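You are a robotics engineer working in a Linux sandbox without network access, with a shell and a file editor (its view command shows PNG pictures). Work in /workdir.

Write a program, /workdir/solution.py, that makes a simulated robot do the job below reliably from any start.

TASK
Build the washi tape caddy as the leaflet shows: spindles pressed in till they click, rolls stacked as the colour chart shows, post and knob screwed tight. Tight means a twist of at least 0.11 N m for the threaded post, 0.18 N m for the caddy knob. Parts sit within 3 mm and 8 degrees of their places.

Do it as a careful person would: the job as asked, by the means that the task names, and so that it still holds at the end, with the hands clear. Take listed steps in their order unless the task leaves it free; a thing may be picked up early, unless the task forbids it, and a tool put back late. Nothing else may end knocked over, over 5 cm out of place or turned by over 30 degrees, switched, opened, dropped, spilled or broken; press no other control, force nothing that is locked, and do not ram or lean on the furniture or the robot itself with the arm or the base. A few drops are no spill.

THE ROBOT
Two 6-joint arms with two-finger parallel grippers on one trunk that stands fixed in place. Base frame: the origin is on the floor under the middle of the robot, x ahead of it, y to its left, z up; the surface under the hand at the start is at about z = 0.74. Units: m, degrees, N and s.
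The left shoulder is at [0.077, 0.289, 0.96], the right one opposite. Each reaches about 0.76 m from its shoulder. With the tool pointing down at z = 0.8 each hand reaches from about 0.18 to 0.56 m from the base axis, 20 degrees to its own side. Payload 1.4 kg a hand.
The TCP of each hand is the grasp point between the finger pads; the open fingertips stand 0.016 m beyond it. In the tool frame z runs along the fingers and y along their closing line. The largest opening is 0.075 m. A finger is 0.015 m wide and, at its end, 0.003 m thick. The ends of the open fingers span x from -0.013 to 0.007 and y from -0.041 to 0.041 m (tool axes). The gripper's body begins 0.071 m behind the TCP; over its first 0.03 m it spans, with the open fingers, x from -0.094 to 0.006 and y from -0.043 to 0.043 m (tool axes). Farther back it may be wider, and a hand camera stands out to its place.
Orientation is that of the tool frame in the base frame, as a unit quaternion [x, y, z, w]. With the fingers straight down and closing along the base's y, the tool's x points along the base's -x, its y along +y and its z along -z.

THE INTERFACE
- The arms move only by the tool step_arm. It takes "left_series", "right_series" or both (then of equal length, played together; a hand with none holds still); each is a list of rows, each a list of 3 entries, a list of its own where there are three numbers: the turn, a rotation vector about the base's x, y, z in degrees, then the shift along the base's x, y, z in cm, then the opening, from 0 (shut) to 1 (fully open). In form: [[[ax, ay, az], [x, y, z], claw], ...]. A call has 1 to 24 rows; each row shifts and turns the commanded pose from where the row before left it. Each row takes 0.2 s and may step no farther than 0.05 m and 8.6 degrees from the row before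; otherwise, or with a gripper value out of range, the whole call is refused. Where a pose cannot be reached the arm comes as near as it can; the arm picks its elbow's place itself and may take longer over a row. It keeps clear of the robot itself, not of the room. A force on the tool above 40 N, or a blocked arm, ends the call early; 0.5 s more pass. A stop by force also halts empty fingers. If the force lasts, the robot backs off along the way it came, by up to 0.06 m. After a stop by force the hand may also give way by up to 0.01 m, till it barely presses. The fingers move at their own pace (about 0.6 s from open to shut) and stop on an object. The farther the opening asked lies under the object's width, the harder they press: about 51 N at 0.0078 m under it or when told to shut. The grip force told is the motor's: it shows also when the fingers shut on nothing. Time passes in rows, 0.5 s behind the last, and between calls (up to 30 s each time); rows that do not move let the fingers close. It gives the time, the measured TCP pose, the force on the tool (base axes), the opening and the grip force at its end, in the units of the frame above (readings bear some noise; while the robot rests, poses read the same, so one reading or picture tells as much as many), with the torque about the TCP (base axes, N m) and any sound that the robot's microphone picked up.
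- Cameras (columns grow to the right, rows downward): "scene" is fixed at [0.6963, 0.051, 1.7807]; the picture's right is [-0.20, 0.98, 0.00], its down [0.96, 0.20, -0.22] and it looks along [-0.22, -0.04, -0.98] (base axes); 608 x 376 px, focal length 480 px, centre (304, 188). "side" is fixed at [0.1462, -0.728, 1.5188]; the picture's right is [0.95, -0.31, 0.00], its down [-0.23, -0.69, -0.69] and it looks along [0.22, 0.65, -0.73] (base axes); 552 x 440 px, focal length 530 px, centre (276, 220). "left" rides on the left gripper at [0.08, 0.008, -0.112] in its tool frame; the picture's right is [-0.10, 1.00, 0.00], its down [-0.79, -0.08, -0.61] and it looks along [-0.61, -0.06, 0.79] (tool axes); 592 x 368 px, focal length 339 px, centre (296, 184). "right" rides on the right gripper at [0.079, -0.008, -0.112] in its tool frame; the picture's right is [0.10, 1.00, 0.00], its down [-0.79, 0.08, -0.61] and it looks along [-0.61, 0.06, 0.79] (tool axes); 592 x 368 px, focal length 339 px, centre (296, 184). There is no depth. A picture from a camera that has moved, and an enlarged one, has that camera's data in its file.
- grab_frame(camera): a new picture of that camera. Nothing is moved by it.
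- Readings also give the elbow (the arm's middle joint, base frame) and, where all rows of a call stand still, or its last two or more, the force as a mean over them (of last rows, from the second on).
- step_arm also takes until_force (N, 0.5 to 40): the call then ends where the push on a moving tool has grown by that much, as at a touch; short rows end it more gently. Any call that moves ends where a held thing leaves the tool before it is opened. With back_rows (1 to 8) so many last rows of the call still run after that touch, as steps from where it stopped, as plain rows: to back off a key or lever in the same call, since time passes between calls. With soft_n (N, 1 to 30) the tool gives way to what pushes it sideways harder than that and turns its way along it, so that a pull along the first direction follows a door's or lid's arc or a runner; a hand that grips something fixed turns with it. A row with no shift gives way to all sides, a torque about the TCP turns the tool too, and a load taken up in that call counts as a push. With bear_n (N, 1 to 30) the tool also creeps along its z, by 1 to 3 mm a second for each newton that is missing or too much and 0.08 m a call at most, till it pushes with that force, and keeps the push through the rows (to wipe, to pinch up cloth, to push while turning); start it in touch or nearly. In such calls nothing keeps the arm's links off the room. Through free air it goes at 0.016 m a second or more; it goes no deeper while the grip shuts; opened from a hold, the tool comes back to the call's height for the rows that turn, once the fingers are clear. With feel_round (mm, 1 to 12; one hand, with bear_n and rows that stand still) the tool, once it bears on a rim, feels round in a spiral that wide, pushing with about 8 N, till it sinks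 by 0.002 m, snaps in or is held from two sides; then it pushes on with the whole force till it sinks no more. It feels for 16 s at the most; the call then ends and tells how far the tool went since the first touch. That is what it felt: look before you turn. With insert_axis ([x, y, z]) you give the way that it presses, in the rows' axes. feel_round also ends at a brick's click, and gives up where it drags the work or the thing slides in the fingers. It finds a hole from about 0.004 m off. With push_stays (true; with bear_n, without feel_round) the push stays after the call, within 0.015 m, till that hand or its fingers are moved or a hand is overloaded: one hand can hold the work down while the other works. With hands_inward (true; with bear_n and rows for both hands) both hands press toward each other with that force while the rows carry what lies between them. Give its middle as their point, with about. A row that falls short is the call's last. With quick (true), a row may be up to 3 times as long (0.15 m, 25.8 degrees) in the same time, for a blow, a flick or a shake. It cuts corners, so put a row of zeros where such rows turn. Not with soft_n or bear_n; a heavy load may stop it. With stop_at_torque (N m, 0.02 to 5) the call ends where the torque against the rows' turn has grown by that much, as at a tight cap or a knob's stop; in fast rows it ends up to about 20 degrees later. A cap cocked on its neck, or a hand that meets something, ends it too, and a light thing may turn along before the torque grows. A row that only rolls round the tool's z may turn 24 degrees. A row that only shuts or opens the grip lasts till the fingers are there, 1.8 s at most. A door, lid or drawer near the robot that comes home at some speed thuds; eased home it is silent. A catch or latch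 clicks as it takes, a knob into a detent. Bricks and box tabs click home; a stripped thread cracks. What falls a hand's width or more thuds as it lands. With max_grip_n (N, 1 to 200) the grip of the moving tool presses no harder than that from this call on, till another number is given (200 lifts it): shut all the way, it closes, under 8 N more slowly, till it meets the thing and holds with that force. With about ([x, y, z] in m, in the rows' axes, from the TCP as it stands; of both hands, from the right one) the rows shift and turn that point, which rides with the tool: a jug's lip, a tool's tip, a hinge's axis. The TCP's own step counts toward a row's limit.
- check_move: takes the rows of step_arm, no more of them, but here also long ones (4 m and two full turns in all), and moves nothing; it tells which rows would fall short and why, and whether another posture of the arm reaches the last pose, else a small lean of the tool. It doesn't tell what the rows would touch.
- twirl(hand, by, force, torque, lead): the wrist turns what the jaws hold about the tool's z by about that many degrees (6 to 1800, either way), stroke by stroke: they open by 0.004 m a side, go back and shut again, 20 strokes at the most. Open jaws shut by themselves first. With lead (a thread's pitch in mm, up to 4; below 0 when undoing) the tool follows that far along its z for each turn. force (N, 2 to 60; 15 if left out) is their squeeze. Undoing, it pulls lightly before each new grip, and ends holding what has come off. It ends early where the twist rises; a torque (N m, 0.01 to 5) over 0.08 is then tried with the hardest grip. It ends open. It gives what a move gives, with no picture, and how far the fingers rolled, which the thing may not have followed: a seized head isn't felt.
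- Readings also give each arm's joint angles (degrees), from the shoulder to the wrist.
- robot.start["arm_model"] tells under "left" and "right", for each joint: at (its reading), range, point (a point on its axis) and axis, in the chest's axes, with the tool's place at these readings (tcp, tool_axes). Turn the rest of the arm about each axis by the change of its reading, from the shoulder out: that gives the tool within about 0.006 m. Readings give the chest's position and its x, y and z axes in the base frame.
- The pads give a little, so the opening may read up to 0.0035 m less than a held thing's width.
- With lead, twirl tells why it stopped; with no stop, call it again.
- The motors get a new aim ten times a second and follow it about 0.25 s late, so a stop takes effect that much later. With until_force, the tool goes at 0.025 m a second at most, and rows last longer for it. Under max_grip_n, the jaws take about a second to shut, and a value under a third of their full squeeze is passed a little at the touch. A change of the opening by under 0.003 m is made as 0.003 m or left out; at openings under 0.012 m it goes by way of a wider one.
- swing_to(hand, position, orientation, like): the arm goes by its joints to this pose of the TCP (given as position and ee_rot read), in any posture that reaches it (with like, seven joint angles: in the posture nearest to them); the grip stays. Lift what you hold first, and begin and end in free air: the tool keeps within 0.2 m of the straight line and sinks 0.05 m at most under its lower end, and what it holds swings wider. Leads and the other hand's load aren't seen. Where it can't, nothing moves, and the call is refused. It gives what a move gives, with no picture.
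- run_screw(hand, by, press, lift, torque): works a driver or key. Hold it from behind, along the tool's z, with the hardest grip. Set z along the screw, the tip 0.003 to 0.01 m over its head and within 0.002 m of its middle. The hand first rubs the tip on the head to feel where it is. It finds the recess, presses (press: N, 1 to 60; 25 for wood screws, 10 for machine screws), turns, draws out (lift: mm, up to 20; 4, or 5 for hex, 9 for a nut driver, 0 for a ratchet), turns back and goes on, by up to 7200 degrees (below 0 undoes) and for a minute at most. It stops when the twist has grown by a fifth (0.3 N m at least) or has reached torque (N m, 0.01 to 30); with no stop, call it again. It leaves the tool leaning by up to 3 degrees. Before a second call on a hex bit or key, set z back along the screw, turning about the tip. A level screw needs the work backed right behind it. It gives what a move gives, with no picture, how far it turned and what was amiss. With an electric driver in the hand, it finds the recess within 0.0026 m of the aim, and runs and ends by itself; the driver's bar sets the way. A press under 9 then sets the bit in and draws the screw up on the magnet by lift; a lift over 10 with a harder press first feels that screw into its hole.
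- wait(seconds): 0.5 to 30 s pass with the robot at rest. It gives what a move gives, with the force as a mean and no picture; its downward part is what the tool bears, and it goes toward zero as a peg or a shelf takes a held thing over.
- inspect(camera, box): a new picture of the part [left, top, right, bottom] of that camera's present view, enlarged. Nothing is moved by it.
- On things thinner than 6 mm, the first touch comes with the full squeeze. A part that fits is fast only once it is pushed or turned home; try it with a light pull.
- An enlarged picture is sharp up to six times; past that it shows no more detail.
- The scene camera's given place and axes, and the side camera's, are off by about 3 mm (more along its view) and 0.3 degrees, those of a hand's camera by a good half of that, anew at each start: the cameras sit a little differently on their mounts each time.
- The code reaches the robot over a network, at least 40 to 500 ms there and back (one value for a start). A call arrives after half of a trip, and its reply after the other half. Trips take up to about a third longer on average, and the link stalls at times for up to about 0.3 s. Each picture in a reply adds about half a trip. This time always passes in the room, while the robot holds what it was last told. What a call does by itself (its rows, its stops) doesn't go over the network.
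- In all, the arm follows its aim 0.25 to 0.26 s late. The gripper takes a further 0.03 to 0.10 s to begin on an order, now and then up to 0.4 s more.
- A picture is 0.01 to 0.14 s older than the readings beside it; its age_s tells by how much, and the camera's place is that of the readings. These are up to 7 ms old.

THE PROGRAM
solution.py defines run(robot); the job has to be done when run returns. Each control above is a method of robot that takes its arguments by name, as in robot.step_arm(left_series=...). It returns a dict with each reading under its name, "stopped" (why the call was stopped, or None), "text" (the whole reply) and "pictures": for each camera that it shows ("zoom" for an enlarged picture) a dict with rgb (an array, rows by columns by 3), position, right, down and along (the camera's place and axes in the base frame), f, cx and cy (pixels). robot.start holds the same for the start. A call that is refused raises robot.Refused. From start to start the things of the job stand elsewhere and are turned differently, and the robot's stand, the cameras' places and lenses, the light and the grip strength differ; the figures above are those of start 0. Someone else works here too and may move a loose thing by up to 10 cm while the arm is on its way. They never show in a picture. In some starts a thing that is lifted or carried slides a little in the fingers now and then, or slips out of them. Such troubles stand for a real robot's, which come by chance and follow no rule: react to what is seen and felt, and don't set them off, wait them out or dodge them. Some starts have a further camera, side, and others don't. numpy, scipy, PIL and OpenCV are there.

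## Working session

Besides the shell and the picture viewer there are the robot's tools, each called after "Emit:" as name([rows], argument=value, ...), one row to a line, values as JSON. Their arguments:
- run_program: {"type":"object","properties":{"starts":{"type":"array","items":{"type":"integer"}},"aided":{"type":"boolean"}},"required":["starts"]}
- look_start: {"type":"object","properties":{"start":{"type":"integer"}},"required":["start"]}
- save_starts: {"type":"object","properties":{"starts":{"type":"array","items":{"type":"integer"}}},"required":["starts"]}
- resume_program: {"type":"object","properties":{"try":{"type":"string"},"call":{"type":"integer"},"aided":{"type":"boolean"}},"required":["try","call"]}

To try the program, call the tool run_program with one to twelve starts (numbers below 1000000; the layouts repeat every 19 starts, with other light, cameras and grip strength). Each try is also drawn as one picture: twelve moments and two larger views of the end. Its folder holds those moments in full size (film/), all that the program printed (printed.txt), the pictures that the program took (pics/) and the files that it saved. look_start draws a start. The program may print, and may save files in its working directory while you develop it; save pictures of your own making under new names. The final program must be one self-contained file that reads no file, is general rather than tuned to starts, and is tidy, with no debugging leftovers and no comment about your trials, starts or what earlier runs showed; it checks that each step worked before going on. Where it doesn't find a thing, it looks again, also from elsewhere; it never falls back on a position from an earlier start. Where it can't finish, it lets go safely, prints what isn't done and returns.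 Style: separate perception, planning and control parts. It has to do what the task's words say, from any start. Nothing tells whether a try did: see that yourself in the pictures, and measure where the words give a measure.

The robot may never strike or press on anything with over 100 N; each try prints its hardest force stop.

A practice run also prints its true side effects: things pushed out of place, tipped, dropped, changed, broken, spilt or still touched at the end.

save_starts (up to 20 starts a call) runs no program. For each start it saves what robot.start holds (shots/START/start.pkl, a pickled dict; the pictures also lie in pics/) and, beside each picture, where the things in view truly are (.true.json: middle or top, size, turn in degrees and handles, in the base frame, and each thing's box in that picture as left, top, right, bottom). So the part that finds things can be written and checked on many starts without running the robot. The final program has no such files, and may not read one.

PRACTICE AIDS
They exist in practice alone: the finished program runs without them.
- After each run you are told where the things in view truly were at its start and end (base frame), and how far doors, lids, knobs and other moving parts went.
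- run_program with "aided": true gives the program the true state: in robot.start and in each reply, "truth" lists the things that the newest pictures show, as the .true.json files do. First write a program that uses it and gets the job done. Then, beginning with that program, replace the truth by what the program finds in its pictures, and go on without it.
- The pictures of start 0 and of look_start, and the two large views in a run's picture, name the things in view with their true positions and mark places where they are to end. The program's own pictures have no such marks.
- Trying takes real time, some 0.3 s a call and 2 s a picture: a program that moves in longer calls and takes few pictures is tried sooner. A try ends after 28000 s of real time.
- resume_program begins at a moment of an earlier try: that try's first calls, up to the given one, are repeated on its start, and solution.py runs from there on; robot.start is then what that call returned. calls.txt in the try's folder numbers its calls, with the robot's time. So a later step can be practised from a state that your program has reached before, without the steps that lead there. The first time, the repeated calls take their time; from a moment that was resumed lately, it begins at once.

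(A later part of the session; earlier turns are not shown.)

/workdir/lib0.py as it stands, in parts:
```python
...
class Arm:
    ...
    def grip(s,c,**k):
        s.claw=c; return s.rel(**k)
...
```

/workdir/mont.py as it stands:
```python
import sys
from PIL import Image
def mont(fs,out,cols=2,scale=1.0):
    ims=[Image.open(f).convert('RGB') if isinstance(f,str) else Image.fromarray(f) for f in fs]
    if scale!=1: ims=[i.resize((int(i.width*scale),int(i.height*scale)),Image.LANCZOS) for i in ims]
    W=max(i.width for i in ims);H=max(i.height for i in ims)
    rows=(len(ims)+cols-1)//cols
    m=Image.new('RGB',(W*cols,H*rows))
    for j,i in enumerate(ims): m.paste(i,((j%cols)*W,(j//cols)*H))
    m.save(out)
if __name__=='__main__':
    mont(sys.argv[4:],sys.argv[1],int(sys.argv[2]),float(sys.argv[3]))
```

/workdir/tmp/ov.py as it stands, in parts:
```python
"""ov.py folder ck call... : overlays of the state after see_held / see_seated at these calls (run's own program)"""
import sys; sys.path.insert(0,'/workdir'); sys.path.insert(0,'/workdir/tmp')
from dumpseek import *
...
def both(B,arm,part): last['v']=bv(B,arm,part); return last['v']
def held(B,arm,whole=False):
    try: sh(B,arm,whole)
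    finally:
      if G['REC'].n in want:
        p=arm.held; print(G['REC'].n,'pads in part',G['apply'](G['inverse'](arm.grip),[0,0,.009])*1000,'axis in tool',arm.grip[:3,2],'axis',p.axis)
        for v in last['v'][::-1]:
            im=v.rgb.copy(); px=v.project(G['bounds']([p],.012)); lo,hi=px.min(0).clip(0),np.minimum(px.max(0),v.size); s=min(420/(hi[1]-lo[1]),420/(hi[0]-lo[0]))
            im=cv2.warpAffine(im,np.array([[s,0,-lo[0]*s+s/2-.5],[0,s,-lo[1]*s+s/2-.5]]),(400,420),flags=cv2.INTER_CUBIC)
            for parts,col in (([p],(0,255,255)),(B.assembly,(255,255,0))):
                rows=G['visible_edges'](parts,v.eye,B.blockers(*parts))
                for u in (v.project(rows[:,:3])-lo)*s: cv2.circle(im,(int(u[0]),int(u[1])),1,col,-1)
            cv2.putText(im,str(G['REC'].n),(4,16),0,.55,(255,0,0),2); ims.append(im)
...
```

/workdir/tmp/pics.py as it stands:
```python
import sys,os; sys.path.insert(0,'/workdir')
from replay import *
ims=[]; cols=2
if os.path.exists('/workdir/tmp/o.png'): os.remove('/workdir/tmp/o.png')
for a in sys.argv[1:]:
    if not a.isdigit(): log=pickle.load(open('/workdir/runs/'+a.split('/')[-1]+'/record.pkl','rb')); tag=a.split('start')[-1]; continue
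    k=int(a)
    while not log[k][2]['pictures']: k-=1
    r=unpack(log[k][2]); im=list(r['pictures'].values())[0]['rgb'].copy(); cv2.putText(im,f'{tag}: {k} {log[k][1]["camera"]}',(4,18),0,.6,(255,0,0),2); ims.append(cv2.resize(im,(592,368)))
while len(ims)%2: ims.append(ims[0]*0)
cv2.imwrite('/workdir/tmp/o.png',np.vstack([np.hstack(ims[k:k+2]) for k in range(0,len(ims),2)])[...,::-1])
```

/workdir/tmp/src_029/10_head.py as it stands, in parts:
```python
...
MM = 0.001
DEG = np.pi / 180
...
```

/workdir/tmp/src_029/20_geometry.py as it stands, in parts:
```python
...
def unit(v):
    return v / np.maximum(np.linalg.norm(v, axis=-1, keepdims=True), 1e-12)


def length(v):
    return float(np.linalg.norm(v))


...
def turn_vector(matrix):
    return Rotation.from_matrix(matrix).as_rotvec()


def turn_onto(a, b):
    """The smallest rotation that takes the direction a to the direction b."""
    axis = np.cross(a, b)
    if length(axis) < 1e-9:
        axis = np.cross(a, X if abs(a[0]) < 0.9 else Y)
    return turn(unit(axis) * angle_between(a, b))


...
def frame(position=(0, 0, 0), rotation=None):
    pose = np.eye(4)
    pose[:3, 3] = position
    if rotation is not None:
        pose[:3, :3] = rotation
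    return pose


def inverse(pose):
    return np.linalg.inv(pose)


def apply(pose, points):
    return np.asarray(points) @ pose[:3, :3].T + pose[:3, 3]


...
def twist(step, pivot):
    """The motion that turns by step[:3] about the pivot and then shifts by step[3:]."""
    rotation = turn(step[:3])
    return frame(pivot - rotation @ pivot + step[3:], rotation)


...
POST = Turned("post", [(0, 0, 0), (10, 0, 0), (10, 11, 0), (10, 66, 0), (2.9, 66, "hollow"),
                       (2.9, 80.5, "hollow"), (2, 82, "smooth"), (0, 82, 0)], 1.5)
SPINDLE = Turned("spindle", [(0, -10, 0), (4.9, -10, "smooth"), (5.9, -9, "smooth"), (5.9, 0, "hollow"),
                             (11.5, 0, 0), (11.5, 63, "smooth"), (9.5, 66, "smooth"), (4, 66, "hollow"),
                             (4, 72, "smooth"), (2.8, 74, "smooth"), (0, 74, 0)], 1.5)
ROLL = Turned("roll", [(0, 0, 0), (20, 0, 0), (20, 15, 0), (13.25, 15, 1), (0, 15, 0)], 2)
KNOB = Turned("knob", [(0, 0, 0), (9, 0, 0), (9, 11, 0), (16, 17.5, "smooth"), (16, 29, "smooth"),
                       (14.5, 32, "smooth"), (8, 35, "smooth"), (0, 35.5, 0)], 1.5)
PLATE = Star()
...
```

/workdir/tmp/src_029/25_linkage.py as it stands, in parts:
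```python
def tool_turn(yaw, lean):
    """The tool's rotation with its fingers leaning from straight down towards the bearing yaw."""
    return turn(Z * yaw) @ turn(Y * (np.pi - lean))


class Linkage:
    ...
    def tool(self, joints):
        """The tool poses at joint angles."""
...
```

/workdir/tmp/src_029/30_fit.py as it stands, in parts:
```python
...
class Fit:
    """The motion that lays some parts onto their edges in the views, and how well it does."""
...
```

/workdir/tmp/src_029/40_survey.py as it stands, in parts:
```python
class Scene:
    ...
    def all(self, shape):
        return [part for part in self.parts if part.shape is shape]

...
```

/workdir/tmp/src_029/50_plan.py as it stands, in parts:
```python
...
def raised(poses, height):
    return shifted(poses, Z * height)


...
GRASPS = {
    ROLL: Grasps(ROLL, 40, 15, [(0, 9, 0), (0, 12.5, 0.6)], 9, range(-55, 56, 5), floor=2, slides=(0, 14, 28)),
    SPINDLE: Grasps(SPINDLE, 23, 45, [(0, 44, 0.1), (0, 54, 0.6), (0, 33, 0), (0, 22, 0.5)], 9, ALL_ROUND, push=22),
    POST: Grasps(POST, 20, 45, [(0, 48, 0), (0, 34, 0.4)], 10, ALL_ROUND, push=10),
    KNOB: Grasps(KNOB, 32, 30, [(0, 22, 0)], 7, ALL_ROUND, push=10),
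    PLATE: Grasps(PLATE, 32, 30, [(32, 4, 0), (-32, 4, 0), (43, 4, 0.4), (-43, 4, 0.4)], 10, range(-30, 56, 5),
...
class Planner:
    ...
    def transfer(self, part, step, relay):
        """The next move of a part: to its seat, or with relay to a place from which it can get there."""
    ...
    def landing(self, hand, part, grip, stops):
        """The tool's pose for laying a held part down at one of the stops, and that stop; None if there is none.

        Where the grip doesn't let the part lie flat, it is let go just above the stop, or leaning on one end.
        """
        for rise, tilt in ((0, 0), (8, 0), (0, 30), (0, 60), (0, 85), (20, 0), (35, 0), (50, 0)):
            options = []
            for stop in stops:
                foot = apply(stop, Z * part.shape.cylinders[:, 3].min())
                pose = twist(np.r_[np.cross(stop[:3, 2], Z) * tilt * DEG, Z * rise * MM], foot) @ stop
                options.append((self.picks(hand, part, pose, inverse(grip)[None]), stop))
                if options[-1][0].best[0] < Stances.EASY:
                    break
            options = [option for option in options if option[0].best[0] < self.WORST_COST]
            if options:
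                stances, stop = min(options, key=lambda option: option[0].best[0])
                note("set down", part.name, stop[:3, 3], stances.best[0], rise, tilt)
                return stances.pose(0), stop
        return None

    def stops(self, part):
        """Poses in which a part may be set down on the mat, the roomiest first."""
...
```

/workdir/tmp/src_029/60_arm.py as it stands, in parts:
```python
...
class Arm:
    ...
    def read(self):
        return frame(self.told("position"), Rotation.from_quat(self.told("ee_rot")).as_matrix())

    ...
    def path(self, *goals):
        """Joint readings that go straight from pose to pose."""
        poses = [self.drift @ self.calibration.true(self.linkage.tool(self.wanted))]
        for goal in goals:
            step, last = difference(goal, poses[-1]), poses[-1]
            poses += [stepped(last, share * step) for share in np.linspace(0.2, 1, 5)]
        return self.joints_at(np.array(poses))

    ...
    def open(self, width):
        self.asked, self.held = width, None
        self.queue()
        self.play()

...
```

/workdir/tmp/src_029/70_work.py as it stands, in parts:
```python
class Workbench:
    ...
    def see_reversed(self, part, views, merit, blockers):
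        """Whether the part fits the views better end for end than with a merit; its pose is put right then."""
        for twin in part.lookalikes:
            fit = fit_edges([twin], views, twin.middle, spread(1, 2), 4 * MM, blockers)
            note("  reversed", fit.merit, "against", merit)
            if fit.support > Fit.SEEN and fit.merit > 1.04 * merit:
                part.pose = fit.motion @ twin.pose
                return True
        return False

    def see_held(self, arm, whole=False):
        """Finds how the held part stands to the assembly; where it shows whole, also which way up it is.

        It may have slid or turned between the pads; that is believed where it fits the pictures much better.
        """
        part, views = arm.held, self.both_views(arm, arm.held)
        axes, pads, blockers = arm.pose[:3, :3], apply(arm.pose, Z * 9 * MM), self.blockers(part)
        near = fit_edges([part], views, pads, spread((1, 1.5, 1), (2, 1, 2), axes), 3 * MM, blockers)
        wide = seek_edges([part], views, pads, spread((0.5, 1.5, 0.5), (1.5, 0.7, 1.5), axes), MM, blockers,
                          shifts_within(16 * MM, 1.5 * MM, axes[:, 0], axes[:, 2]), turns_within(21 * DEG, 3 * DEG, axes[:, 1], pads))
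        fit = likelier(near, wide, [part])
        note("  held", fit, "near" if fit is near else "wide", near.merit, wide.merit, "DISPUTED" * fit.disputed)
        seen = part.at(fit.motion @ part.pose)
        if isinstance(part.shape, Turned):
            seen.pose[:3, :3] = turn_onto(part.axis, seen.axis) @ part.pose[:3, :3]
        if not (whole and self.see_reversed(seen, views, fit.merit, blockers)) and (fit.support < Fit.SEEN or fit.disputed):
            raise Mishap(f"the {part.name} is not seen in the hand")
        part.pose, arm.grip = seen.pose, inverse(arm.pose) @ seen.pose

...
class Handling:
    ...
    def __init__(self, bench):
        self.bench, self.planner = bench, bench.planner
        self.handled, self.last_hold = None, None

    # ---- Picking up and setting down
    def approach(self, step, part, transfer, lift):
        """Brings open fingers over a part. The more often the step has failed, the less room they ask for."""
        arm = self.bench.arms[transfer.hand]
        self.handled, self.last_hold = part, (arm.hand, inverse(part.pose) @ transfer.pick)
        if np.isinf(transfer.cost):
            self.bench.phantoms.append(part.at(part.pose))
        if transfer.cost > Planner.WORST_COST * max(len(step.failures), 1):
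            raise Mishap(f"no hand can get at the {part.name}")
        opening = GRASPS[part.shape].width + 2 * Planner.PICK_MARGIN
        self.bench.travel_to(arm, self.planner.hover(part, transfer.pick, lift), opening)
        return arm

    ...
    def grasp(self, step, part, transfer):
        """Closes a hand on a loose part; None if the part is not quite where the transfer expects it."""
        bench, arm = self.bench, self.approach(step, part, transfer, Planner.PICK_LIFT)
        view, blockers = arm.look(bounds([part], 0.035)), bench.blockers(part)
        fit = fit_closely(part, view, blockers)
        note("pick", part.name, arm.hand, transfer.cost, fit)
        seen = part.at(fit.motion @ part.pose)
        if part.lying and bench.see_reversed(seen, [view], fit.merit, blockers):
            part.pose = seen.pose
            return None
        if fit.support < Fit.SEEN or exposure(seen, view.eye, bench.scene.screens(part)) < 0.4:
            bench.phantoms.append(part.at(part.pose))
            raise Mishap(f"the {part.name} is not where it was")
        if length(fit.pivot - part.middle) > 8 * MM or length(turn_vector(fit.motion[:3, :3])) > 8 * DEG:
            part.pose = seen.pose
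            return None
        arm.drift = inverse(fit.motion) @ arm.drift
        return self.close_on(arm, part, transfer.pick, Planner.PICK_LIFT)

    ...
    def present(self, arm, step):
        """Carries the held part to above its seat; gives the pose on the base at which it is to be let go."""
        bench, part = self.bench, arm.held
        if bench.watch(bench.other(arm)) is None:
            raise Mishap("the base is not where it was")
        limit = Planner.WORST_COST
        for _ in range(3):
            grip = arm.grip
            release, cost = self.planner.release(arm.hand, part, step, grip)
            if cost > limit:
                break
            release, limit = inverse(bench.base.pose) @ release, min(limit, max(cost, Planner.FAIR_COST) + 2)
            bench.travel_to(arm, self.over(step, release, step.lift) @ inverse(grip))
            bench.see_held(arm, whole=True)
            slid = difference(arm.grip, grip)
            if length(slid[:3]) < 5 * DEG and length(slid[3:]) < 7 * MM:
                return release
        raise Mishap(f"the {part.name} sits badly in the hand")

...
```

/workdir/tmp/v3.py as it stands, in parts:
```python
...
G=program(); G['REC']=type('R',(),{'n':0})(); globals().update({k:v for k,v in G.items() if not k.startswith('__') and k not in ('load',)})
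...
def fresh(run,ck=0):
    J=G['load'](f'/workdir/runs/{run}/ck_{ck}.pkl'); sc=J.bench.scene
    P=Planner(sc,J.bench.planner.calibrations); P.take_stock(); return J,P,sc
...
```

```bash
cd /workdir; cat tmp/e9.py | head -20; cat > tmp/e20.py <<'E'
import sys; sys.path.insert(0,'/workdir/tmp')
import glob
def sub(n,old,new):
    f=glob.glob(f'/workdir/src/{n}_*.py')[0]; s=open(f).read(); assert s.count(old)==1,(n,s.count(old),old[:60]); open(f,'w').write(s.replace(old,new))
E
cat > tmp/e21.py <<'E'
from e20 import sub
sub('50','''        Where the grip doesn't let the part lie flat, it is let go just above the stop, or leaning on one end.
        """
        for rise, tilt in ((0, 0), (8, 0), (0, 30), (0, 60), (0, 85), (20, 0), (35, 0), (50, 0)):
            options = []
            for stop in stops:
                foot = apply(stop, Z * part.shape.cylinders[:, 3].min())
                pose = twist(np.r_[np.cross(stop[:3, 2], Z) * tilt * DEG, Z * rise * MM], foot) @ stop
                options.append''','''        Where the grip doesn't let the part lie flat, it is let go just above the stop, or tilted till the fingers point down.
        """
        skin = part.shape.skin(6 * MM)
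        for rise, tilt in ((0, 0), (8, 0), (0, 30), (0, 60), (0, 180), (20, 0), (35, 0), (50, 0)):
            options = []
            for stop in stops:
                fingers = min(stop[:3, :3] @ GRASPS[part.shape].turns[:, :3, :3] @ grip[2, :3], key=lambda way: way[2])
                righting = turn_vector(turn_onto(fingers, -Z))
                pose = twist(np.r_[unit(righting) * min(length(righting), tilt * DEG), 0, 0, 0], apply(stop, part.shape.middle)) @ stop
                pose = raised(pose, rise * MM + apply(stop, skin)[:, 2].min() - apply(pose, skin)[:, 2].min())
                options.append''')
sub('70','''            if fit.support > Fit.SEEN and fit.merit > 1.04 * merit:''','''            if fit.support > Fit.SEEN and fit.merit > merit:''')
sub('70','''    def see_held(self, arm, whole=False):
        """Finds how the held part stands to the assembly; where it shows whole, also which way up it is.
''','''    def see_held(self, arm, reversible=False):
        """Finds how the held part stands to the assembly; if it is reversible, also which way up it is.
''')
sub('70','''        if not (whole and self.see_reversed(seen, views, fit.merit, blockers)) and (fit.support < Fit.SEEN or fit.disputed):
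''','''        upturned = reversible and self.see_reversed(seen, views, 1.15 * fit.merit, blockers)
        if not upturned and (fit.support < Fit.SEEN or fit.disputed):
''')
sub('70','''bench.see_reversed(seen, [view], fit.merit, blockers)''','''bench.see_reversed(seen, [view], 1.04 * fit.merit, blockers)''')
sub('70','''        self.handled, self.last_hold = None, None
''','''        self.handled, self.was_lying, self.last_hold = None, False, None
''')
sub('70','''        self.handled, self.last_hold = part, (arm.hand, inverse(part.pose) @ transfer.pick)
''','''        self.handled, self.was_lying, self.last_hold = part, part.lying, (arm.hand, inverse(part.pose) @ transfer.pick)
''')
sub('70','''bench.see_held(arm, whole=True)''','''bench.see_held(arm, reversible=self.was_lying)''')
E
cd tmp; python e21.py; cd ..; sed -i 's/def held(B,arm,whole=False):/def held(B,arm,*a,**k):/; s/try: sh(B,arm,whole)/try: sh(B,arm,*a,**k)/' tmp/ov.py; cat build.sh; cat replay.py | head -60; for s in 74 81; do echo == $s; grep -n "MISHAP" runs/029_start$s/notes.txt; done
```

```text
import os
def sub(name, old, new, count=1):
    path = [os.path.join('/workdir/src', f) for f in os.listdir('/workdir/src') if f.startswith(name)][0]
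    text = open(path).read()
    assert text.count(old) == count, (name, text.count(old), old)
    open(path, 'w').write(text.replace(old, new))
#!/bin/bash
# ./build.sh            final program (log lines stripped)
# ./build.sh x_3.py     program with the development harness
cd /workdir
if [ $# -gt 0 ]; then cat src/[0-9]*.py x_dev.py "$@" > solution.py
else cat src/[0-9]*.py | grep -Ev '^\s*(note|ckpt)\(' > solution.py; fi
"""usage: from replay import *; G=program('x_1.py'); play(G,'runs/009_start0')"""
import os; os.environ['OMP_NUM_THREADS']='1'; os.environ['OPENBLAS_NUM_THREADS']='1'
import glob,pickle,cv2,numpy as np,sys
from mont import mont
def unpack(r): return dict(r,pictures={k:dict(p,rgb=cv2.imdecode(p['rgb'],1)) for k,p in r['pictures'].items()})
class End(BaseException): pass
Refused=type("Refused",(Exception,),{})
class Replay:
    replay=True; Refused=Refused
    def __init__(s,folder,skip=0,stop=10**9): s.log=pickle.load(open(folder+'/record.pkl','rb')); s.k=skip; s.stop=stop; s.start=unpack(s.log[0][2])
    def __getattr__(s,name):
        def f(**a):
            s.k+=1
            if s.k>=min(len(s.log),s.stop): raise End('end of record')
            if s.log[s.k][0]!=name and {name,s.log[s.k][0]}!={'inspect','grab_frame'}: raise End(f'diverged at {s.k}: {name} vs {s.log[s.k][0]}')
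            r=unpack(s.log[s.k][2])
            if r['pictures']: p=list(r['pictures'].values())[0]; r['pictures']={'zoom':p,a['camera']:p}
            return r
        return f
def program(*extra):
    G={'__name__':'solution'}
    for f in sorted(glob.glob('/workdir/src/[0-9]*.py'))+['/workdir/x_dev.py',*extra]: exec(compile(open(f).read(),f,'exec'),G)
    return G
def watch(G):
    """records every edge fit as (call, view copy, parts after, blockers, fit)"""
    fits=[]; inner=G['fit_edges']
    def fe(parts,views,pivot,doubt,reach,blockers=(),start=None):
        f=inner(parts,views,pivot,doubt,reach,blockers,start); import copy
        fits.append((G['REC'].n,[copy.copy(v) for v in views],[p.at(f.motion@p.pose) for p in parts],[copy.copy(b) for b in blockers],f)); return f
    G['fit_edges']=fe; return fits
def overlay(G,item,k=0):
    n,views,parts,blockers,f=item; v=views[k]; im=v.rgb.copy(); rows=G['visible_edges'](parts,v.eye,blockers); rows=rows[v.shows(rows[:,:3])]
    for u in v.project(rows[:,:3]): cv2.circle(im,(int(u[0]),int(u[1])),1,(0,255,255),-1)
    cv2.putText(im,f'{n} {parts[0].name} {f.support:.2f}',(4,16),0,.55,(255,0,0),2); return im
def play(G,folder,**k):
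    try: G['run'](Replay(folder,**k))
    except End as e: print(e)
== 74
126:[189] MISHAP the spindle has not clicked
172:[239] MISHAP the left arm was stopped: stopped in row 5 (left hand): the force on the tool passed its limit at 40 N (the readings are from after the stop); the commanded pose is now the measured one
221:[280] MISHAP the spindle has slipped out
== 81
102:[170] MISHAP the left hand has met something
108:[187] MISHAP the left hand has met something
238:[344] MISHAP the red roll is not where it was
```

```bash
cd /workdir; cat > tmp/ld.py <<'E'
from v3 import *
J,P,sc=fresh('029_start113',0)
G['note']=lambda *a:print('   ',*a)
np.set_printoptions(precision=3,suppress=True)
import time
for shape in (POST,SPINDLE,KNOB,ROLL,PLATE):
  part=sc.all(shape)[0]; keep=part.pose.copy()
  for lean in (0,10,45,90,135,170,180):
    hold=frame(Z*0.03,tool_turn(0,lean*DEG)); tool=frame([.45,-.05,.9],tool_turn(0,0)); grip=inverse(hold); part.pose=tool@grip
    t=time.time(); print(shape.name,lean,end=''); r=P.landing('right',part,grip,list(P.stops(part)))
    if r is None: print('  NONE')
    else: print('        low',apply(r[0]@grip,shape.skin(.003))[:,2].min().round(4),'%.1fs'%(time.time()-t))
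  part.pose=keep
E
cd tmp; python ld.py 2>&1 | tail -80; cd ..; sed -n 96,130p runs/029_start74/notes.txt | cut -c1-200
```

```text
post 0    set down post [ 0.3   -0.045  0.749] 0.012201125352901618 0 0
        low 0.7487 0.0s
post 10    set down post [ 0.3   -0.045  0.749] 0.012510182785938889 0 0
        low 0.7487 0.0s
post 45    set down post [ 0.3   -0.045  0.749] 0.009320456173071527 0 0
        low 0.7487 0.0s
post 90    set down post [ 0.249 -0.084  0.759] 7.430341660290888 0 0
        low 0.7487 0.7s
post 135    set down post [0.28  0.114 0.759] 9.999740812393169 0 0
        low 0.7488 0.7s
post 170    set down post [ 0.28  -0.081  0.759] 0.17749930554176038 0 30
        low 0.7487 0.5s
post 180    set down post [0.28  0.114 0.759] 1.7487945452758973 0 30
        low 0.7487 0.6s
spindle 0    set down spindle [0.407 0.09  0.76 ] 2.880292501446575 0 30
        low 0.7488 1.2s
spindle 10    set down spindle [0.403 0.074 0.76 ] 13.140748725403142 0 30
        low 0.7487 1.2s
spindle 45    set down spindle [0.403 0.074 0.76 ] 5.889849275863657 8 0
        low 0.7567 1.0s
spindle 90    set down spindle [ 0.316 -0.073  0.76 ] 5.365948030608518 0 0
        low 0.7488 0.8s
spindle 135    set down spindle [0.359 0.062 0.76 ] 8.071605185609265 0 0
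        low 0.7488 0.8s
spindle 170    set down spindle [ 0.284 -0.073  0.76 ] 0.11440423316779788 0 30
        low 0.7487 0.6s
spindle 180    set down spindle [0.343 0.03  0.76 ] 2.0360290482575545 0 30
        low 0.7488 0.9s
knob 0    set down knob [ 0.33  -0.03   0.749] 0.014742071359976329 0 0
        low 0.7487 0.0s
knob 10    set down knob [ 0.33  -0.03   0.749] 0.01298840489211468 0 0
        low 0.7487 0.0s
knob 45    set down knob [ 0.33  -0.03   0.749] 0.008474183504511975 0 0
        low 0.7487 0.0s
knob 90    set down knob [0.315 0.135 0.749] 19.967743220996564 0 30
        low 0.7487 0.1s
knob 135    set down knob [ 0.285 -0.135  0.749] 5.334427104535882 0 180
        low 0.7487 0.2s
knob 170    set down knob [ 0.27  -0.21   0.749] 9.075681377818631 0 180
        low 0.7487 0.2s
knob 180    set down knob [ 0.285 -0.135  0.749] 12.878180240432643 0 180
        low 0.7487 0.2s
roll 0    set down purple roll [ 0.33  -0.03   0.749] 0.014742071359976329 0 0
        low 0.7487 0.0s
roll 10    set down purple roll [ 0.33  -0.03   0.749] 0.01298840489211468 0 0
        low 0.7487 0.0s
roll 45    set down purple roll [ 0.33  -0.03   0.749] 0.008474183504511975 0 0
        low 0.7487 0.0s
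roll 90    set down purple roll [0.285 0.    0.749] 4.228012885898783 0 30
        low 0.7487 0.1s
roll 135    set down purple roll [ 0.33  -0.03   0.749] 10.155335586446897 0 180
        low 0.7487 0.2s
roll 170  NONE
roll 180  NONE
plate 0    set down plate [ 0.3   -0.045  0.749] 0.012651677815012861 0 0
        low 0.7487 0.1s
plate 10    set down plate [ 0.3   -0.045  0.749] 0.013890859653306394 0 0
        low 0.7487 0.1s
plate 45    set down plate [ 0.3   -0.045  0.749] 0.0249389817626419 0 0
        low 0.7487 0.1s
plate 90    set down plate [ 0.3   -0.045  0.749] 0.17321094489029992 0 30
        low 0.7487 0.1s
plate 135    set down plate [0.315 0.165 0.749] 12.625269877854045 0 60
        low 0.7487 0.1s
plate 170  NONE
plate 180  NONE
[164] place 2.4 lean 65
[166]   follow sup=0.63/390 d=[ 0.    0.   -0.36 -0.01 -0.43 -0.02] sd=[0.02 0.02 0.28 0.1  0.17 0.05]
[167]   anchor left sup=0.72/151 d=[ 0.18 -0.42 -0.01  4.56  0.38  3.07] sd=[0.09 0.18 1.5  0.25 0.07 0.14]
[167]   held sup=0.74/146 d=[ 0.58  0.2  -0.1   1.96  0.2   0.61] sd=[0.23 0.37 0.97 0.36 0.17 0.23] near 7.184 7.078 
[167]   reversed 4.695 against 7.184
[167] align [  0.01  -0.55  -0.38   2.89  -0.09 -14.5 ]
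[169]   follow sup=0.66/300 d=[ 0.    0.    1.57 -0.    0.12 -0.01] sd=[0.02 0.02 0.25 0.1  0.15 0.05]
[170]   anchor left sup=0.70/188 d=[-0.15  0.37 -1.84 -1.63  0.75 -0.99] sd=[0.06 0.09 0.54 0.22 0.06 0.06]
[170]   held sup=0.77/98 d=[ 0.09  0.42  0.04 -0.72  0.02 -2.38] sd=[0.62 0.42 0.99 0.63 0.98 0.48] near 6.148 5.983 
[172]   follow sup=0.64/280 d=[ 0.    0.   -1.61 -0.02 -0.23 -0.01] sd=[0.02 0.02 0.25 0.1  0.15 0.05]
[173]   anchor left sup=0.72/227 d=[ 0.02  0.15  0.82 -0.12  0.68 -0.27] sd=[0.06 0.08 0.65 0.21 0.06 0.05]
[173]   held sup=0.82/73 d=[ 0.62 -0.29  0.06 -0.24  0.2  -0.36] sd=[0.81 0.51 0.99 0.63 0.97 0.51] near 5.73 5.677 
[173] peck 0 before [-0.58 -0.31 -0.34 -0.83  1.31  0.56] after [ 0.    0.    0.    1.73  0.59 -2.28] aside [0. 0.] [-1.0, 0.0, 2.5]
[175]   follow sup=0.65/275 d=[ 0.    0.    0.08  0.04 -0.09 -0.02] sd=[0.02 0.02 0.25 0.1  0.15 0.05]
[176]   anchor left sup=0.73/221 d=[-0.1   0.12 -0.09 -1.13 -0.61 -0.6 ] sd=[0.06 0.08 0.62 0.17 0.06 0.05]
[176]   held sup=0.80/71 d=[ 0.01  0.3   0.04 -0.24  0.22  0.03] sd=[0.84 0.53 0.99 0.63 0.97 0.5 ] near 5.493 5.442 
[176] circled [ 2.69  0.38 -2.32] False [3.3, -2.8, 2.9]
[178]   follow sup=0.65/278 d=[ 0.    0.    0.42  0.04 -0.05 -0.01] sd=[0.02 0.02 0.25 0.1  0.14 0.05]
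[179]   anchor left sup=0.74/229 d=[ 0.1  -0.16  0.21  0.8  -0.31  0.46] sd=[0.05 0.08 0.6  0.2  0.05 0.05]
[179]   held sup=0.82/94 d=[ 0.34 -0.33  0.02  0.4   0.4   0.11] sd=[0.35 0.34 0.5  0.28 0.26 0.27] wide 6.472 6.474 
[179] peck 1 before [ 0.14  1.35 -1.56 -2.69 -0.38  5.82] after [ 0.    0.    0.    1.19 -0.03 -2.19] aside [-0.  0.] [-4.7, 3.8, 2.3]
[180] press 10 [-0.11 -0.88 -0.21  1.19  0.8   2.5 ] [-5.9, 2.8, 15.4] [0.07, 0.17, -0.07]
[181] press 15 [ 0.06 -0.81 -0.24  0.2   1.13 -0.09] [-6.1, 3.5, 19.6] [0.08, 0.12, -0.06]
[182] press 20 [ 0.33 -0.55 -0.47 -1.13  2.67 -3.66] [-3.1, 1.8, 21.0] [0.12, -0.02, 0.0]
[183] press 25 [ 0.07  0.11 -0.76 -1.61  2.85 -8.75] [-2.7, 1.4, 23.3] [-0.05, -0.24, 0.09]
[184] press 30 [ -0.     0.41  -1.08  -3.95   1.4  -12.67] [0.1, 0.6, 26.7] [0.01, -0.08, -0.03]
[185] eased [-0.8  -1.89  0.29  5.29  0.38  5.95] [-6.0, 4.0, 4.9]
[186]   follow sup=0.64/278 d=[ 0.    0.   -0.51  0.73 -0.71 -0.01] sd=[0.02 0.02 0.24 0.1  0.15 0.05]
[187]   anchor left sup=0.74/221 d=[-0.08  0.08 -0.57 -0.15  0.3  -0.92] sd=[0.05 0.08 0.71 0.25 0.05 0.05]
[187]   held sup=0.76/93 d=[ 1.13  5.29 -0.17 -0.32  0.08  0.33] sd=[0.5  0.41 0.99 0.38 0.3  0.26] near 5.885 5.148 
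[189] MISHAP the spindle has not clicked
[189] STEP back spindle 407.4
[195]   follow sup=0.70/409 d=[ 0.   -0.    1.02  0.28  0.02  0.  ] sd=[0.02 0.02 0.22 0.08 0.09 0.05]
[200]   anchor left sup=0.66/420 d=[ 0.21  0.07  0.37 -0.16 -2.34  1.15] sd=[0.09 0.09 0.31 0.16 0.44 0.21]
[201]   anchor right sup=0.56/420 d=[-0.19 -0.02 -0.53  1.32  3.46  1.5 ] sd=[0.11 0.1  0.4  0.23 0.54 0.26]
```

```bash
cd /workdir; sed -n 130,290p runs/029_start74/notes.txt | grep -v "follow\|anchor" | cut -c1-190; tail -5 runs/029_start74/printed.txt
```

```text
[201]   seated sup=0.79/308 d=[ 0.1   0.09 -0.    0.04  0.04 -3.5 ] sd=[0.21 0.15 0.25 0.11 0.17 0.16] [-0.02  0.09  1.5 ]
[206] shut 0.0218 42.8 [-0.02 -0.07 -0.26  1.56 -1.12 -0.55]
[207] press 10 [-0.13  0.36  0.32 -1.33 -0.15 -2.68] [-6.9, -3.4, 12.0] [0.01, -0.01, 0.05]
   [208] None ['heard: snap']
[208] press 15 [-0.29  0.82  0.75 -2.94 -0.17 -5.28] [-2.0, -1.0, 17.1] [0.04, -0.09, -0.05]
[209] eased [-0.12 -0.11  0.32 -0.7   1.18  0.29] [-4.9, -3.3, 0.5]
[213]   seated sup=0.88/195 d=[-0.12  0.05  0.01  0.1  -0.27 -4.86] sd=[0.17 0.18 0.25 0.15 0.13 0.23] [ 0.08 -0.34  0.14]
[213] CKPT 2 cpu 47.64
[213] STEP left spindle 456.9
[216] pick spindle left 3.828 sup=0.88/159 d=[-0.04 -0.84  0.7   1.74  1.1   0.55] sd=[0.5  0.16 0.08 0.44 0.05 0.19]
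[216]   reversed 6.622 against 9.188
[218] shut 0.0218 41.5 [-0.04  0.05  0.3   1.25  0.34 -0.2 ]
[220] place 1.107 lean 45
[223]   held sup=0.76/285 d=[-0.16 -0.16 -0.07 -0.03 -0.1   0.29] sd=[0.24 0.15 0.49 0.13 0.16 0.18] wide 10.19 10.25 
[223]   reversed 6.895 against 10.25
[223] align [ -0.35  -0.14   0.79   0.97   0.8  -12.75]
[226]   held sup=0.76/285 d=[-0.03 -0.02 -0.13 -0.07  0.07  0.14] sd=[0.25 0.15 0.49 0.12 0.16 0.18] wide 10.21 10.24 
[229]   held sup=0.77/266 d=[-0.1   0.01 -0.56 -0.03 -0.03 -0.24] sd=[0.26 0.16 0.9  0.13 0.17 0.18] near 10.11 6.52 
[229] peck 0 before [ 0.03 -0.14  0.33 -0.35 -0.19 -2.53] after [ 0.    0.    0.    0.29  0.5  -4.97] aside [0. 0.] [-4.5, 0.7, 1.3]
   [230] None ['heard: snap']
[230] press 10 [ 0.56 -0.36  0.49 -0.84  1.73 -3.73] [0.9, 0.1, 12.1] [0.23, 0.08, -0.04]
[231] eased [-0.35 -0.34  0.42 -0.6   0.74  0.43] [-1.2, -1.9, -0.9]
[235]   seated sup=0.83/312 d=[ 0.04  0.15 -0.01  0.08  0.15 -5.15] sd=[0.18 0.13 0.25 0.11 0.14 0.21] [-0.01  0.17 -0.15]
[235] CKPT 3 cpu 52.25
[235] STEP right spindle 491.7
[237] pick spindle left 8.301 sup=0.83/159 d=[-0.06 -0.29  0.23  0.29  3.39  2.39] sd=[0.49 0.23 0.08 0.42 0.1  0.18]
[237]   reversed 6.875 against 8.526
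   [238] stopped in row 5 (left hand): the force on the tool passed its limit at 40 N (the readings are from after the stop); the commanded pose is now the measured one ['stops so far: 1, th
   [239] None ['stops so far: 1, the hardest at 40 N']
[239] MISHAP the left arm was stopped: stopped in row 5 (left hand): the force on the tool passed its limit at 40 N (the readings are from after the stop); the commanded pose is now the meas
[239] STEP right spindle 513.1
   [240] None ['stops so far: 1, the hardest at 40 N']
   [241] None ['stops so far: 1, the hardest at 40 N']
   [242] None ['stops so far: 1, the hardest at 40 N']
   [243] None ['stops so far: 1, the hardest at 40 N']
[253] doubted []
   [254] None ['stops so far: 1, the hardest at 40 N']
   [255] None ['stops so far: 1, the hardest at 40 N']
   [256] None ['stops so far: 1, the hardest at 40 N']
[257] pick spindle left 8.137 sup=0.84/159 d=[-0.06 -0.28  0.07 -0.17  2.3   1.75] sd=[0.49 0.22 0.08 0.41 0.1  0.19]
[257]   reversed 6.154 against 8.696
   [258] None ['stops so far: 1, the hardest at 40 N']
   [259] None ['stops so far: 1, the hardest at 40 N']
   [260] None ['stops so far: 1, the hardest at 40 N']
   [261] None ['stops so far: 1, the hardest at 40 N']
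[261] shut 0.0211 39.5 [-1.42 -0.5  -0.91  2.27 -5.29 10.48]
   [262] None ['stops so far: 1, the hardest at 40 N']
[263] place 1.386 lean 45
   [264] None ['stops so far: 1, the hardest at 40 N']
   [265] None ['stops so far: 1, the hardest at 40 N']
[267]   held sup=0.64/242 d=[ 1.38 -4.6   0.26  3.4   1.55 -7.1 ] sd=[0.41 0.27 0.47 0.17 0.21 0.3 ] wide 1.585 7.572 
[267]   reversed 7.157 against 7.572
[267] place 1.945 lean 40.25
   [268] None ['stops so far: 1, the hardest at 40 N']
[270]   held sup=0.73/257 d=[-1.23  0.62 -0.03  0.31  0.42  2.57] sd=[0.46 0.3  0.49 0.15 0.2  0.25] wide 8.668 9.259 
[270]   reversed 7.811 against 9.259
[270] align [  1.27  -0.75   0.49   3.52   3.77 -18.32]
   [271] None ['stops so far: 1, the hardest at 40 N']
[273]   held sup=0.77/261 d=[-2.1   1.13  0.02 -0.06 -0.17  0.94] sd=[0.25 0.19 0.97 0.18 0.27 0.23] near 10.01 9.906 
   [274] None ['stops so far: 1, the hardest at 40 N']
[276]   held sup=0.74/250 d=[-1.06  3.71  0.16  0.56  0.26  0.72] sd=[0.22 0.19 0.49 0.16 0.21 0.23] wide 8.603 9.3 
[276] peck 0 before [ 1.72 -1.44  0.02  0.93  2.58  1.11] after [ 0.    0.    0.    1.88  3.42 -0.02] aside [0. 0.] [-2.1, 3.7, 3.5]
   [277] None ['stops so far: 1, the hardest at 40 N']
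[279]   held sup=0.71/253 d=[-0.9   2.68  0.03  0.27  0.1   0.43] sd=[0.22 0.2  0.49 0.17 0.21 0.23] wide 8.811 8.835 
[279] peck 1 before [ 0.86 -2.35 -0.42 -1.88 -3.42  3.52] after [ 0.    0.    0.   -0.46 -2.61 -0.26] aside [-0.  0.] [-1.1, 0.7, 3.9]
   [280] stopped in row 7 (left hand): the held thing left the tool; the commanded pose is now the measured one ['stops so far: 1, the hardest at 40 N', 'stopped in row 7 (left hand): the he
[280] MISHAP the spindle has slipped out
[280] STEP right spindle 610.4
   [281] None ['stops so far: 1, the hardest at 40 N']
   [282] None ['stops so far: 1, the hardest at 40 N']
   [283] None ['stops so far: 1, the hardest at 40 N']
   [284] None ['stops so far: 1, the hardest at 40 N']
   [285] None ['stops so far: 1, the hardest at 40 N']
   [286] None ['stops so far: 1, the hardest at 40 N']
[296] doubted []
   [297] None ['stops so far: 1, the hardest at 40 N']
   [298] None ['stops so far: 1, the hardest at 40 N']
   [299] None ['stops so far: 1, the hardest at 40 N']
   [300] None ['stops so far: 1, the hardest at 40 N']
[301] pick spindle right 5.334 sup=0.87/150 d=[ 0.16 -0.32 -0.2   0.41 -0.81  0.92] sd=[0.46 0.27 0.09 0.36 0.21 0.27]
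[301]   reversed 8.535 against 8.801
   [302] None ['stops so far: 1, the hardest at 40 N']
   [303] None ['stops so far: 1, the hardest at 40 N']
   [304] None ['stops so far: 1, the hardest at 40 N']
[304] shut 0.0218 41.5 [ 0.28 -0.06  0.18 -0.11  0.24  0.38]
   [305] None ['stops so far: 1, the hardest at 40 N']
[305] set down spindle [0.4  0.02 0.76] 0.8507 0 0
   [306] None ['stops so far: 1, the hardest at 40 N']
   [307] None ['stops so far: 1, the hardest at 40 N']
   [308] None ['stops so far: 1, the hardest at 40 N']
   [309] None ['stops so far: 1, the hardest at 40 N']
   [310] None ['stops so far: 1, the hardest at 40 N']
   [311] None ['stops so far: 1, the hardest at 40 N']
   [312] None ['stops so far: 1, the hardest at 40 N']
[313] pick spindle left 2.656 sup=0.70/180 d=[ 0.11 -0.06  0.04  0.08 -1.52 -0.93] sd=[0.45 0.48 0.14 0.06 0.07 0.36]
[313]   reversed 4.581 against 7.409
   [314] None ['stops so far: 1, the hardest at 40 N']
   [315] None ['stops so far: 1, the hardest at 40 N']
[315] shut 0.0218 41.6 [-0.15  0.08  0.39  0.3   0.8  -0.68]
   [316] None ['stops so far: 1, the hardest at 40 N']
[317] place 0.4883 lean 65
   [318] None ['stops so far: 1, the hardest at 40 N']
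[320]   held sup=0.74/283 d=[-0.03  0.37 -0.04  0.43 -0.3   0.09] sd=[0.22 0.23 1.   0.17 0.18 0.14] near 9.85 9.807 
[320]   reversed 5.352 against 9.85
[320] align [ -0.07  -0.38   0.03   3.76  -0.11 -12.74]
   [321] None ['stops so far: 1, the hardest at 40 N']
[323]   held sup=0.71/279 d=[ 0.38  0.59 -0.   -0.21  0.05 -0.07] sd=[0.2  0.22 0.5  0.17 0.18 0.14] wide 9.27 9.366 
   [324] None ['stops so far: 1, the hardest at 40 N']
[326]   held sup=0.71/264 d=[ 0.05 -0.03 -0.03 -0.37  0.24  0.13] sd=[0.2  0.21 0.5  0.17 0.17 0.13] wide 9.162 9.17 
[326] peck 0 before [-0.26 -0.62  0.14  0.99  1.81 -1.06] after [ 0.    0.    0.    0.17 -0.09 -1.25] aside [0. 0.] [-2.6, 1.6, 5.3]
   [327] None ['stops so far: 1, the hardest at 40 N']
[329]   held sup=0.78/230 d=[-0.04  0.14 -0.02  0.21 -0.    0.16] sd=[0.2  0.21 0.5  0.16 0.17 0.13] wide 9.425 9.491 
[329] circled [-0.36 -0.49 -8.92] True [4.0, -3.5, -1.2]
   [330] None ['stops so far: 1, the hardest at 40 N']
[330] press 10 [-0.15  0.24 -0.55 -2.87  0.17 -2.23] [1.4, -1.4, 9.1] [-0.04, -0.04, -0.01]
   [331] None ['stops so far: 1, the hardest at 40 N']
[331] press 15 [ 0.17  0.49 -0.5  -3.97  1.55 -5.49] [-0.3, -0.2, 13.2] [-0.07, -0.1, -0.03]
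   [332] None ['heard: snap', 'stops so far: 1, the hardest at 40 N']
[332] press 20 [ 0.5   0.77 -0.49 -5.46  2.75 -9.85] [3.4, -3.7, 14.2] [0.08, 0.22, -0.03]
   [333] None ['stops so far: 1, the hardest at 40 N']
[333] eased [-0.37 -0.18  0.07 -0.29 -1.    1.06] [-0.7, 1.7, -2.0]
   [334] None ['stops so far: 1, the hardest at 40 N']
   [335] None ['stops so far: 1, the hardest at 40 N']
[337]   seated sup=0.73/229 d=[ 0.25 -0.01 -0.01 -0.25 -0.55 -5.02] sd=[0.18 0.17 0.25 0.13 0.14 0.18] [-0.25 -0.41 -0.02]
right spindle: the left arm was stopped: stopped in row 5 (left hand): the force on the tool passed its limit at 40 N (the readings are from after the stop); the commanded pose is now the measured one
right spindle: the spindle has slipped out
The caddy is built.
t 1516.5 exceptions 0
calls 729 cpu 315
```

```bash
cd /workdir; sed -n 96,125p runs/029_start81/notes.txt | cut -c1-190; cat tmp/j.py | head -20
```

```text
[167]   anchor left sup=0.85/195 d=[-0.   -0.04 -0.35  0.38  0.22  0.19] sd=[0.05 0.07 0.24 0.18 0.13 0.22]
[167]   seated sup=0.84/211 d=[ 0.05  0.16 -0.    0.15  0.04 -5.18] sd=[0.16 0.17 0.25 0.13 0.13 0.34] [ 0.06  0.07 -0.18]
[167] CKPT 2 cpu 40.17
[167] STEP left spindle 337.9
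[169] pick spindle left 2.895 sup=0.91/154 d=[-0.19 -0.01  0.79  7.16  2.56  1.19] sd=[0.21 0.5  0.08 0.04 0.33 0.24]
[169]   reversed 7.534 against 9.486
[170] MISHAP the left hand has met something
[170] STEP left spindle 347.4
[175]   follow sup=0.84/535 d=[-0.    0.    0.28 -0.14  2.05  0.  ] sd=[0.02 0.02 0.11 0.08 0.07 0.05]
[181] doubted []
[186] pick spindle left 2.961 sup=0.85/180 d=[ 6.01 -3.72 -0.2  -1.37  2.32 -5.41] sd=[0.71 2.19 0.13 0.06 0.08 0.42]
[186]   reversed 5.271 against 9.351
[187] MISHAP the left hand has met something
[187] STEP left spindle 408.9
[193]   follow sup=0.84/537 d=[-0.    0.   -0.04 -0.08 -0.46  0.  ] sd=[0.02 0.02 0.12 0.08 0.07 0.05]
[199] doubted []
[204] pick spindle left 3.452 sup=0.88/184 d=[ 4.52  0.22 -0.21  0.49  2.42 -6.7 ] sd=[0.63 5.01 0.16 0.08 0.05 0.31]
[204]   reversed 5.72 against 9.897
[210] shut 0.0215 50.6 [ 1.45 -0.14  0.2   0.43  4.28  4.11]
[212]   anchor right sup=0.80/525 d=[-0.15  0.17  0.27 -0.2   1.17 -0.5 ] sd=[0.1  0.09 0.24 0.17 0.5  0.22]
[212] place 0.4014 lean 65
[214]   follow sup=0.79/525 d=[-0.    0.   -0.14  0.03 -0.25 -0.01] sd=[0.02 0.02 0.23 0.08 0.17 0.05]
[215]   anchor left sup=0.65/305 d=[ 0.02 -0.07 -0.66  3.1  -1.92  0.93] sd=[0.07 0.11 0.16 0.27 0.17 0.06]
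[215]   held sup=0.69/282 d=[-0.63 -1.88  0.03  3.55 -0.93 -2.3 ] sd=[0.2  0.23 0.5  0.17 0.17 0.14] wide 2.297 9.121 
[215]   reversed 5.319 against 9.121
[215] align [  1.01   1.44  -1.3    0.82  -1.89 -11.72]
[217]   follow sup=0.78/518 d=[-0.   -0.   -0.1  -0.01  0.01 -0.01] sd=[0.02 0.02 0.21 0.08 0.16 0.05]
[218]   anchor left sup=0.69/293 d=[ 0.08 -0.21  0.58  0.19  1.93  0.16] sd=[0.06 0.09 0.13 0.15 0.1  0.05]
[218]   held sup=0.70/283 d=[ 0.05 -0.25 -0.01 -1.14  0.36  0.03] sd=[0.22 0.21 0.99 0.18 0.22 0.14] near 9.218 9.207 
[220]   follow sup=0.78/489 d=[-0.   -0.    0.1   0.14  0.02 -0.01] sd=[0.02 0.02 0.22 0.07 0.16 0.05]
import sys,pickle,numpy as np
log=pickle.load(open('/workdir/runs/'+sys.argv[1]+'/record.pkl','rb'))
for k in range(int(sys.argv[2]),int(sys.argv[3])+1):
    n,a,r=log[k]
    if n!='step_arm': continue
    h='left' if 'left_series' in a else 'right'; rows=a[h+'_series']
    print(k,h[0],len(rows),'sum',np.round(np.sum([x[0] for x in rows],0),1).tolist(),np.round(np.sum([x[1] for x in rows],0)*10,1).tolist(),'p',np.round(np.array(r[h+'_position'])*1000).astype(int).tolist(),'q',[round(v) for i,v in enumerate(r[h+'_joint angles']) if i!=2],'F',r[h+'_wrist_force'],'w',r[h+'_grip_width'],(r['stopped'] or '')[:40])
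```

```bash
cd /workdir; python tmp/j.py 029_start74 236 239;  python tmp/j.py 029_start74 256 262; python tmp/j.py 029_start81 168 171; python tmp/j.py 029_start81 185 188; python tmp/j.py 029_start81 203 211; python tmp/pics.py 029_start74 237 257 029_start81 169 186
```

```text
236 l 22 sum [68.7, -93.1, -49.8] [72.1, 264.0, -54.8] p [588, 294, 812] q [-2, 40, 101, -5, 78, -10] F [3.4, -0.1, 0.3] w 0.0347 
238 l 5 sum [0.2, -0.3, 0.2] [1.9, 3.5, -42.5] p [593, 299, 780] q [-3, 45, 101, -11, 78, -10] F [2.5, -0.5, 0.5] w 0.0347 stopped in row 5 (left hand): the force 
239 l 2 sum [0.5, 0.2, -0.3] [-0.2, 0.0, 15.7] p [592, 299, 793] q [-3, 43, 100, -8, 79, -10] F [1.0, -0.2, -2.7] w 0.0347 
256 l 23 sum [27.5, -32.6, -105.7] [545.8, -176.9, -189.0] p [590, 294, 814] q [-2, 40, 100, -4, 79, -10] F [0.3, 0.0, 1.3] w 0.0347 
258 l 5 sum [0.2, -0.6, -0.1] [-0.2, 3.2, -44.8] p [590, 293, 776] q [-2, 45, 102, -12, 78, -10] F [-12.4, 1.9, 20.0] w 0.0347 
259 l 3 sum [-0.8, -0.3, -0.8] [0.1, -3.6, 7.5] p [591, 293, 778] q [-2, 45, 102, -12, 77, -10] F [-8.0, 2.3, 7.1] w 0.0347 
260 l 2 sum [-0.3, 0.1, -0.2] [0.5, -0.7, 2.3] p [591, 293, 778] q [-2, 45, 101, -11, 77, -10] F [-5.6, 1.8, 4.6] w 0.0347 
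261 l 2 sum [0.0, 0.0, 0.0] [0.0, 0.0, 0.0] p [592, 292, 779] q [-2, 45, 101, -12, 77, -10] F [-2.0, 0.2, 4.3] w 0.0211 
262 l 4 sum [-0.3, -0.4, 0.1] [1.4, -0.6, 45.4] p [593, 292, 820] q [-2, 39, 100, -5, 77, -10] F [-0.1, 0.5, -1.8] w 0.0201 
168 l 20 sum [18.9, -14.9, 109.2] [-17.5, 202.0, -23.8] p [470, 287, 813] q [11, 46, 82, 64, 126, 106] F [-2.0, 0.1, 1.5] w 0.0355 
170 l 5 sum [-0.3, -0.1, 0.5] [6.7, 1.9, -44.1] p [477, 290, 778] q [10, 50, 82, 59, 126, 107] F [1.3, -4.4, 14.1] w 0.0352 
171 l 14 sum [1.0, -0.2, -0.2] [0.9, 1.3, 118.5] p [477, 290, 886] q [10, 42, 70, 79, 126, 107] F [0.5, -0.3, -1.3] w 0.0355 
185 l 5 sum [4.2, 4.0, -19.3] [22.2, -89.7, -30.3] p [480, 266, 826] q [22, 54, 76, 61, 126, -58] F [1.4, -1.4, -0.8] w 0.0355 
187 l 6 sum [6.6, -3.5, -0.9] [0.1, 0.1, -51.9] p [483, 268, 787] q [24, 61, 77, 54, 135, -56] F [-2.0, 0.5, 14.5] w 0.0352 
188 l 13 sum [2.5, 0.4, -1.5] [-2.7, -7.1, 108.5] p [478, 259, 881] q [25, 50, 74, 69, 135, -54] F [2.5, -0.4, -0.8] w 0.0355 
203 l 5 sum [3.8, 1.8, -19.6] [25.6, -86.3, -26.1] p [474, 276, 822] q [18, 40, 96, 40, 115, -65] F [-3.2, 0.8, 0.3] w 0.0355 
205 l 6 sum [5.5, 0.4, -0.8] [3.7, 3.6, -50.6] p [479, 281, 775] q [19, 48, 95, 33, 120, -65] F [-0.5, 0.1, 2.9] w 0.0355 
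206 l 2 sum [-0.2, 0.2, 0.1] [-0.5, -0.6, -3.3] p [480, 282, 775] q [19, 49, 95, 34, 122, -65] F [-1.4, -1.6, 6.3] w 0.0355 
207 l 2 sum [-1.3, 0.3, 0.1] [-1.2, -1.8, -2.7] p [480, 282, 774] q [19, 49, 95, 33, 121, -65] F [-1.7, -2.3, 5.7] w 0.0355 
208 l 2 sum [-1.0, 0.3, 0.1] [-1.4, -1.9, -2.3] p [480, 282, 774] q [19, 49, 95, 33, 121, -65] F [-0.6, -1.4, 6.9] w 0.0355 
209 l 2 sum [0.8, -0.2, -0.0] [1.2, 1.6, 2.8] p [480, 282, 774] q [19, 49, 95, 34, 121, -65] F [-5.1, 0.4, 5.9] w 0.0355 
210 l 2 sum [0.0, 0.0, 0.0] [0.0, 0.0, 0.0] p [479, 284, 776] q [19, 49, 95, 34, 122, -65] F [-0.5, -2.8, 6.8] w 0.0215 
211 l 4 sum [0.4, 0.1, 0.1] [-0.1, -1.5, 45.9] p [477, 278, 810] q [19, 44, 93, 41, 120, -65] F [-0.2, 0.2, -1.3] w 0.0215 
```

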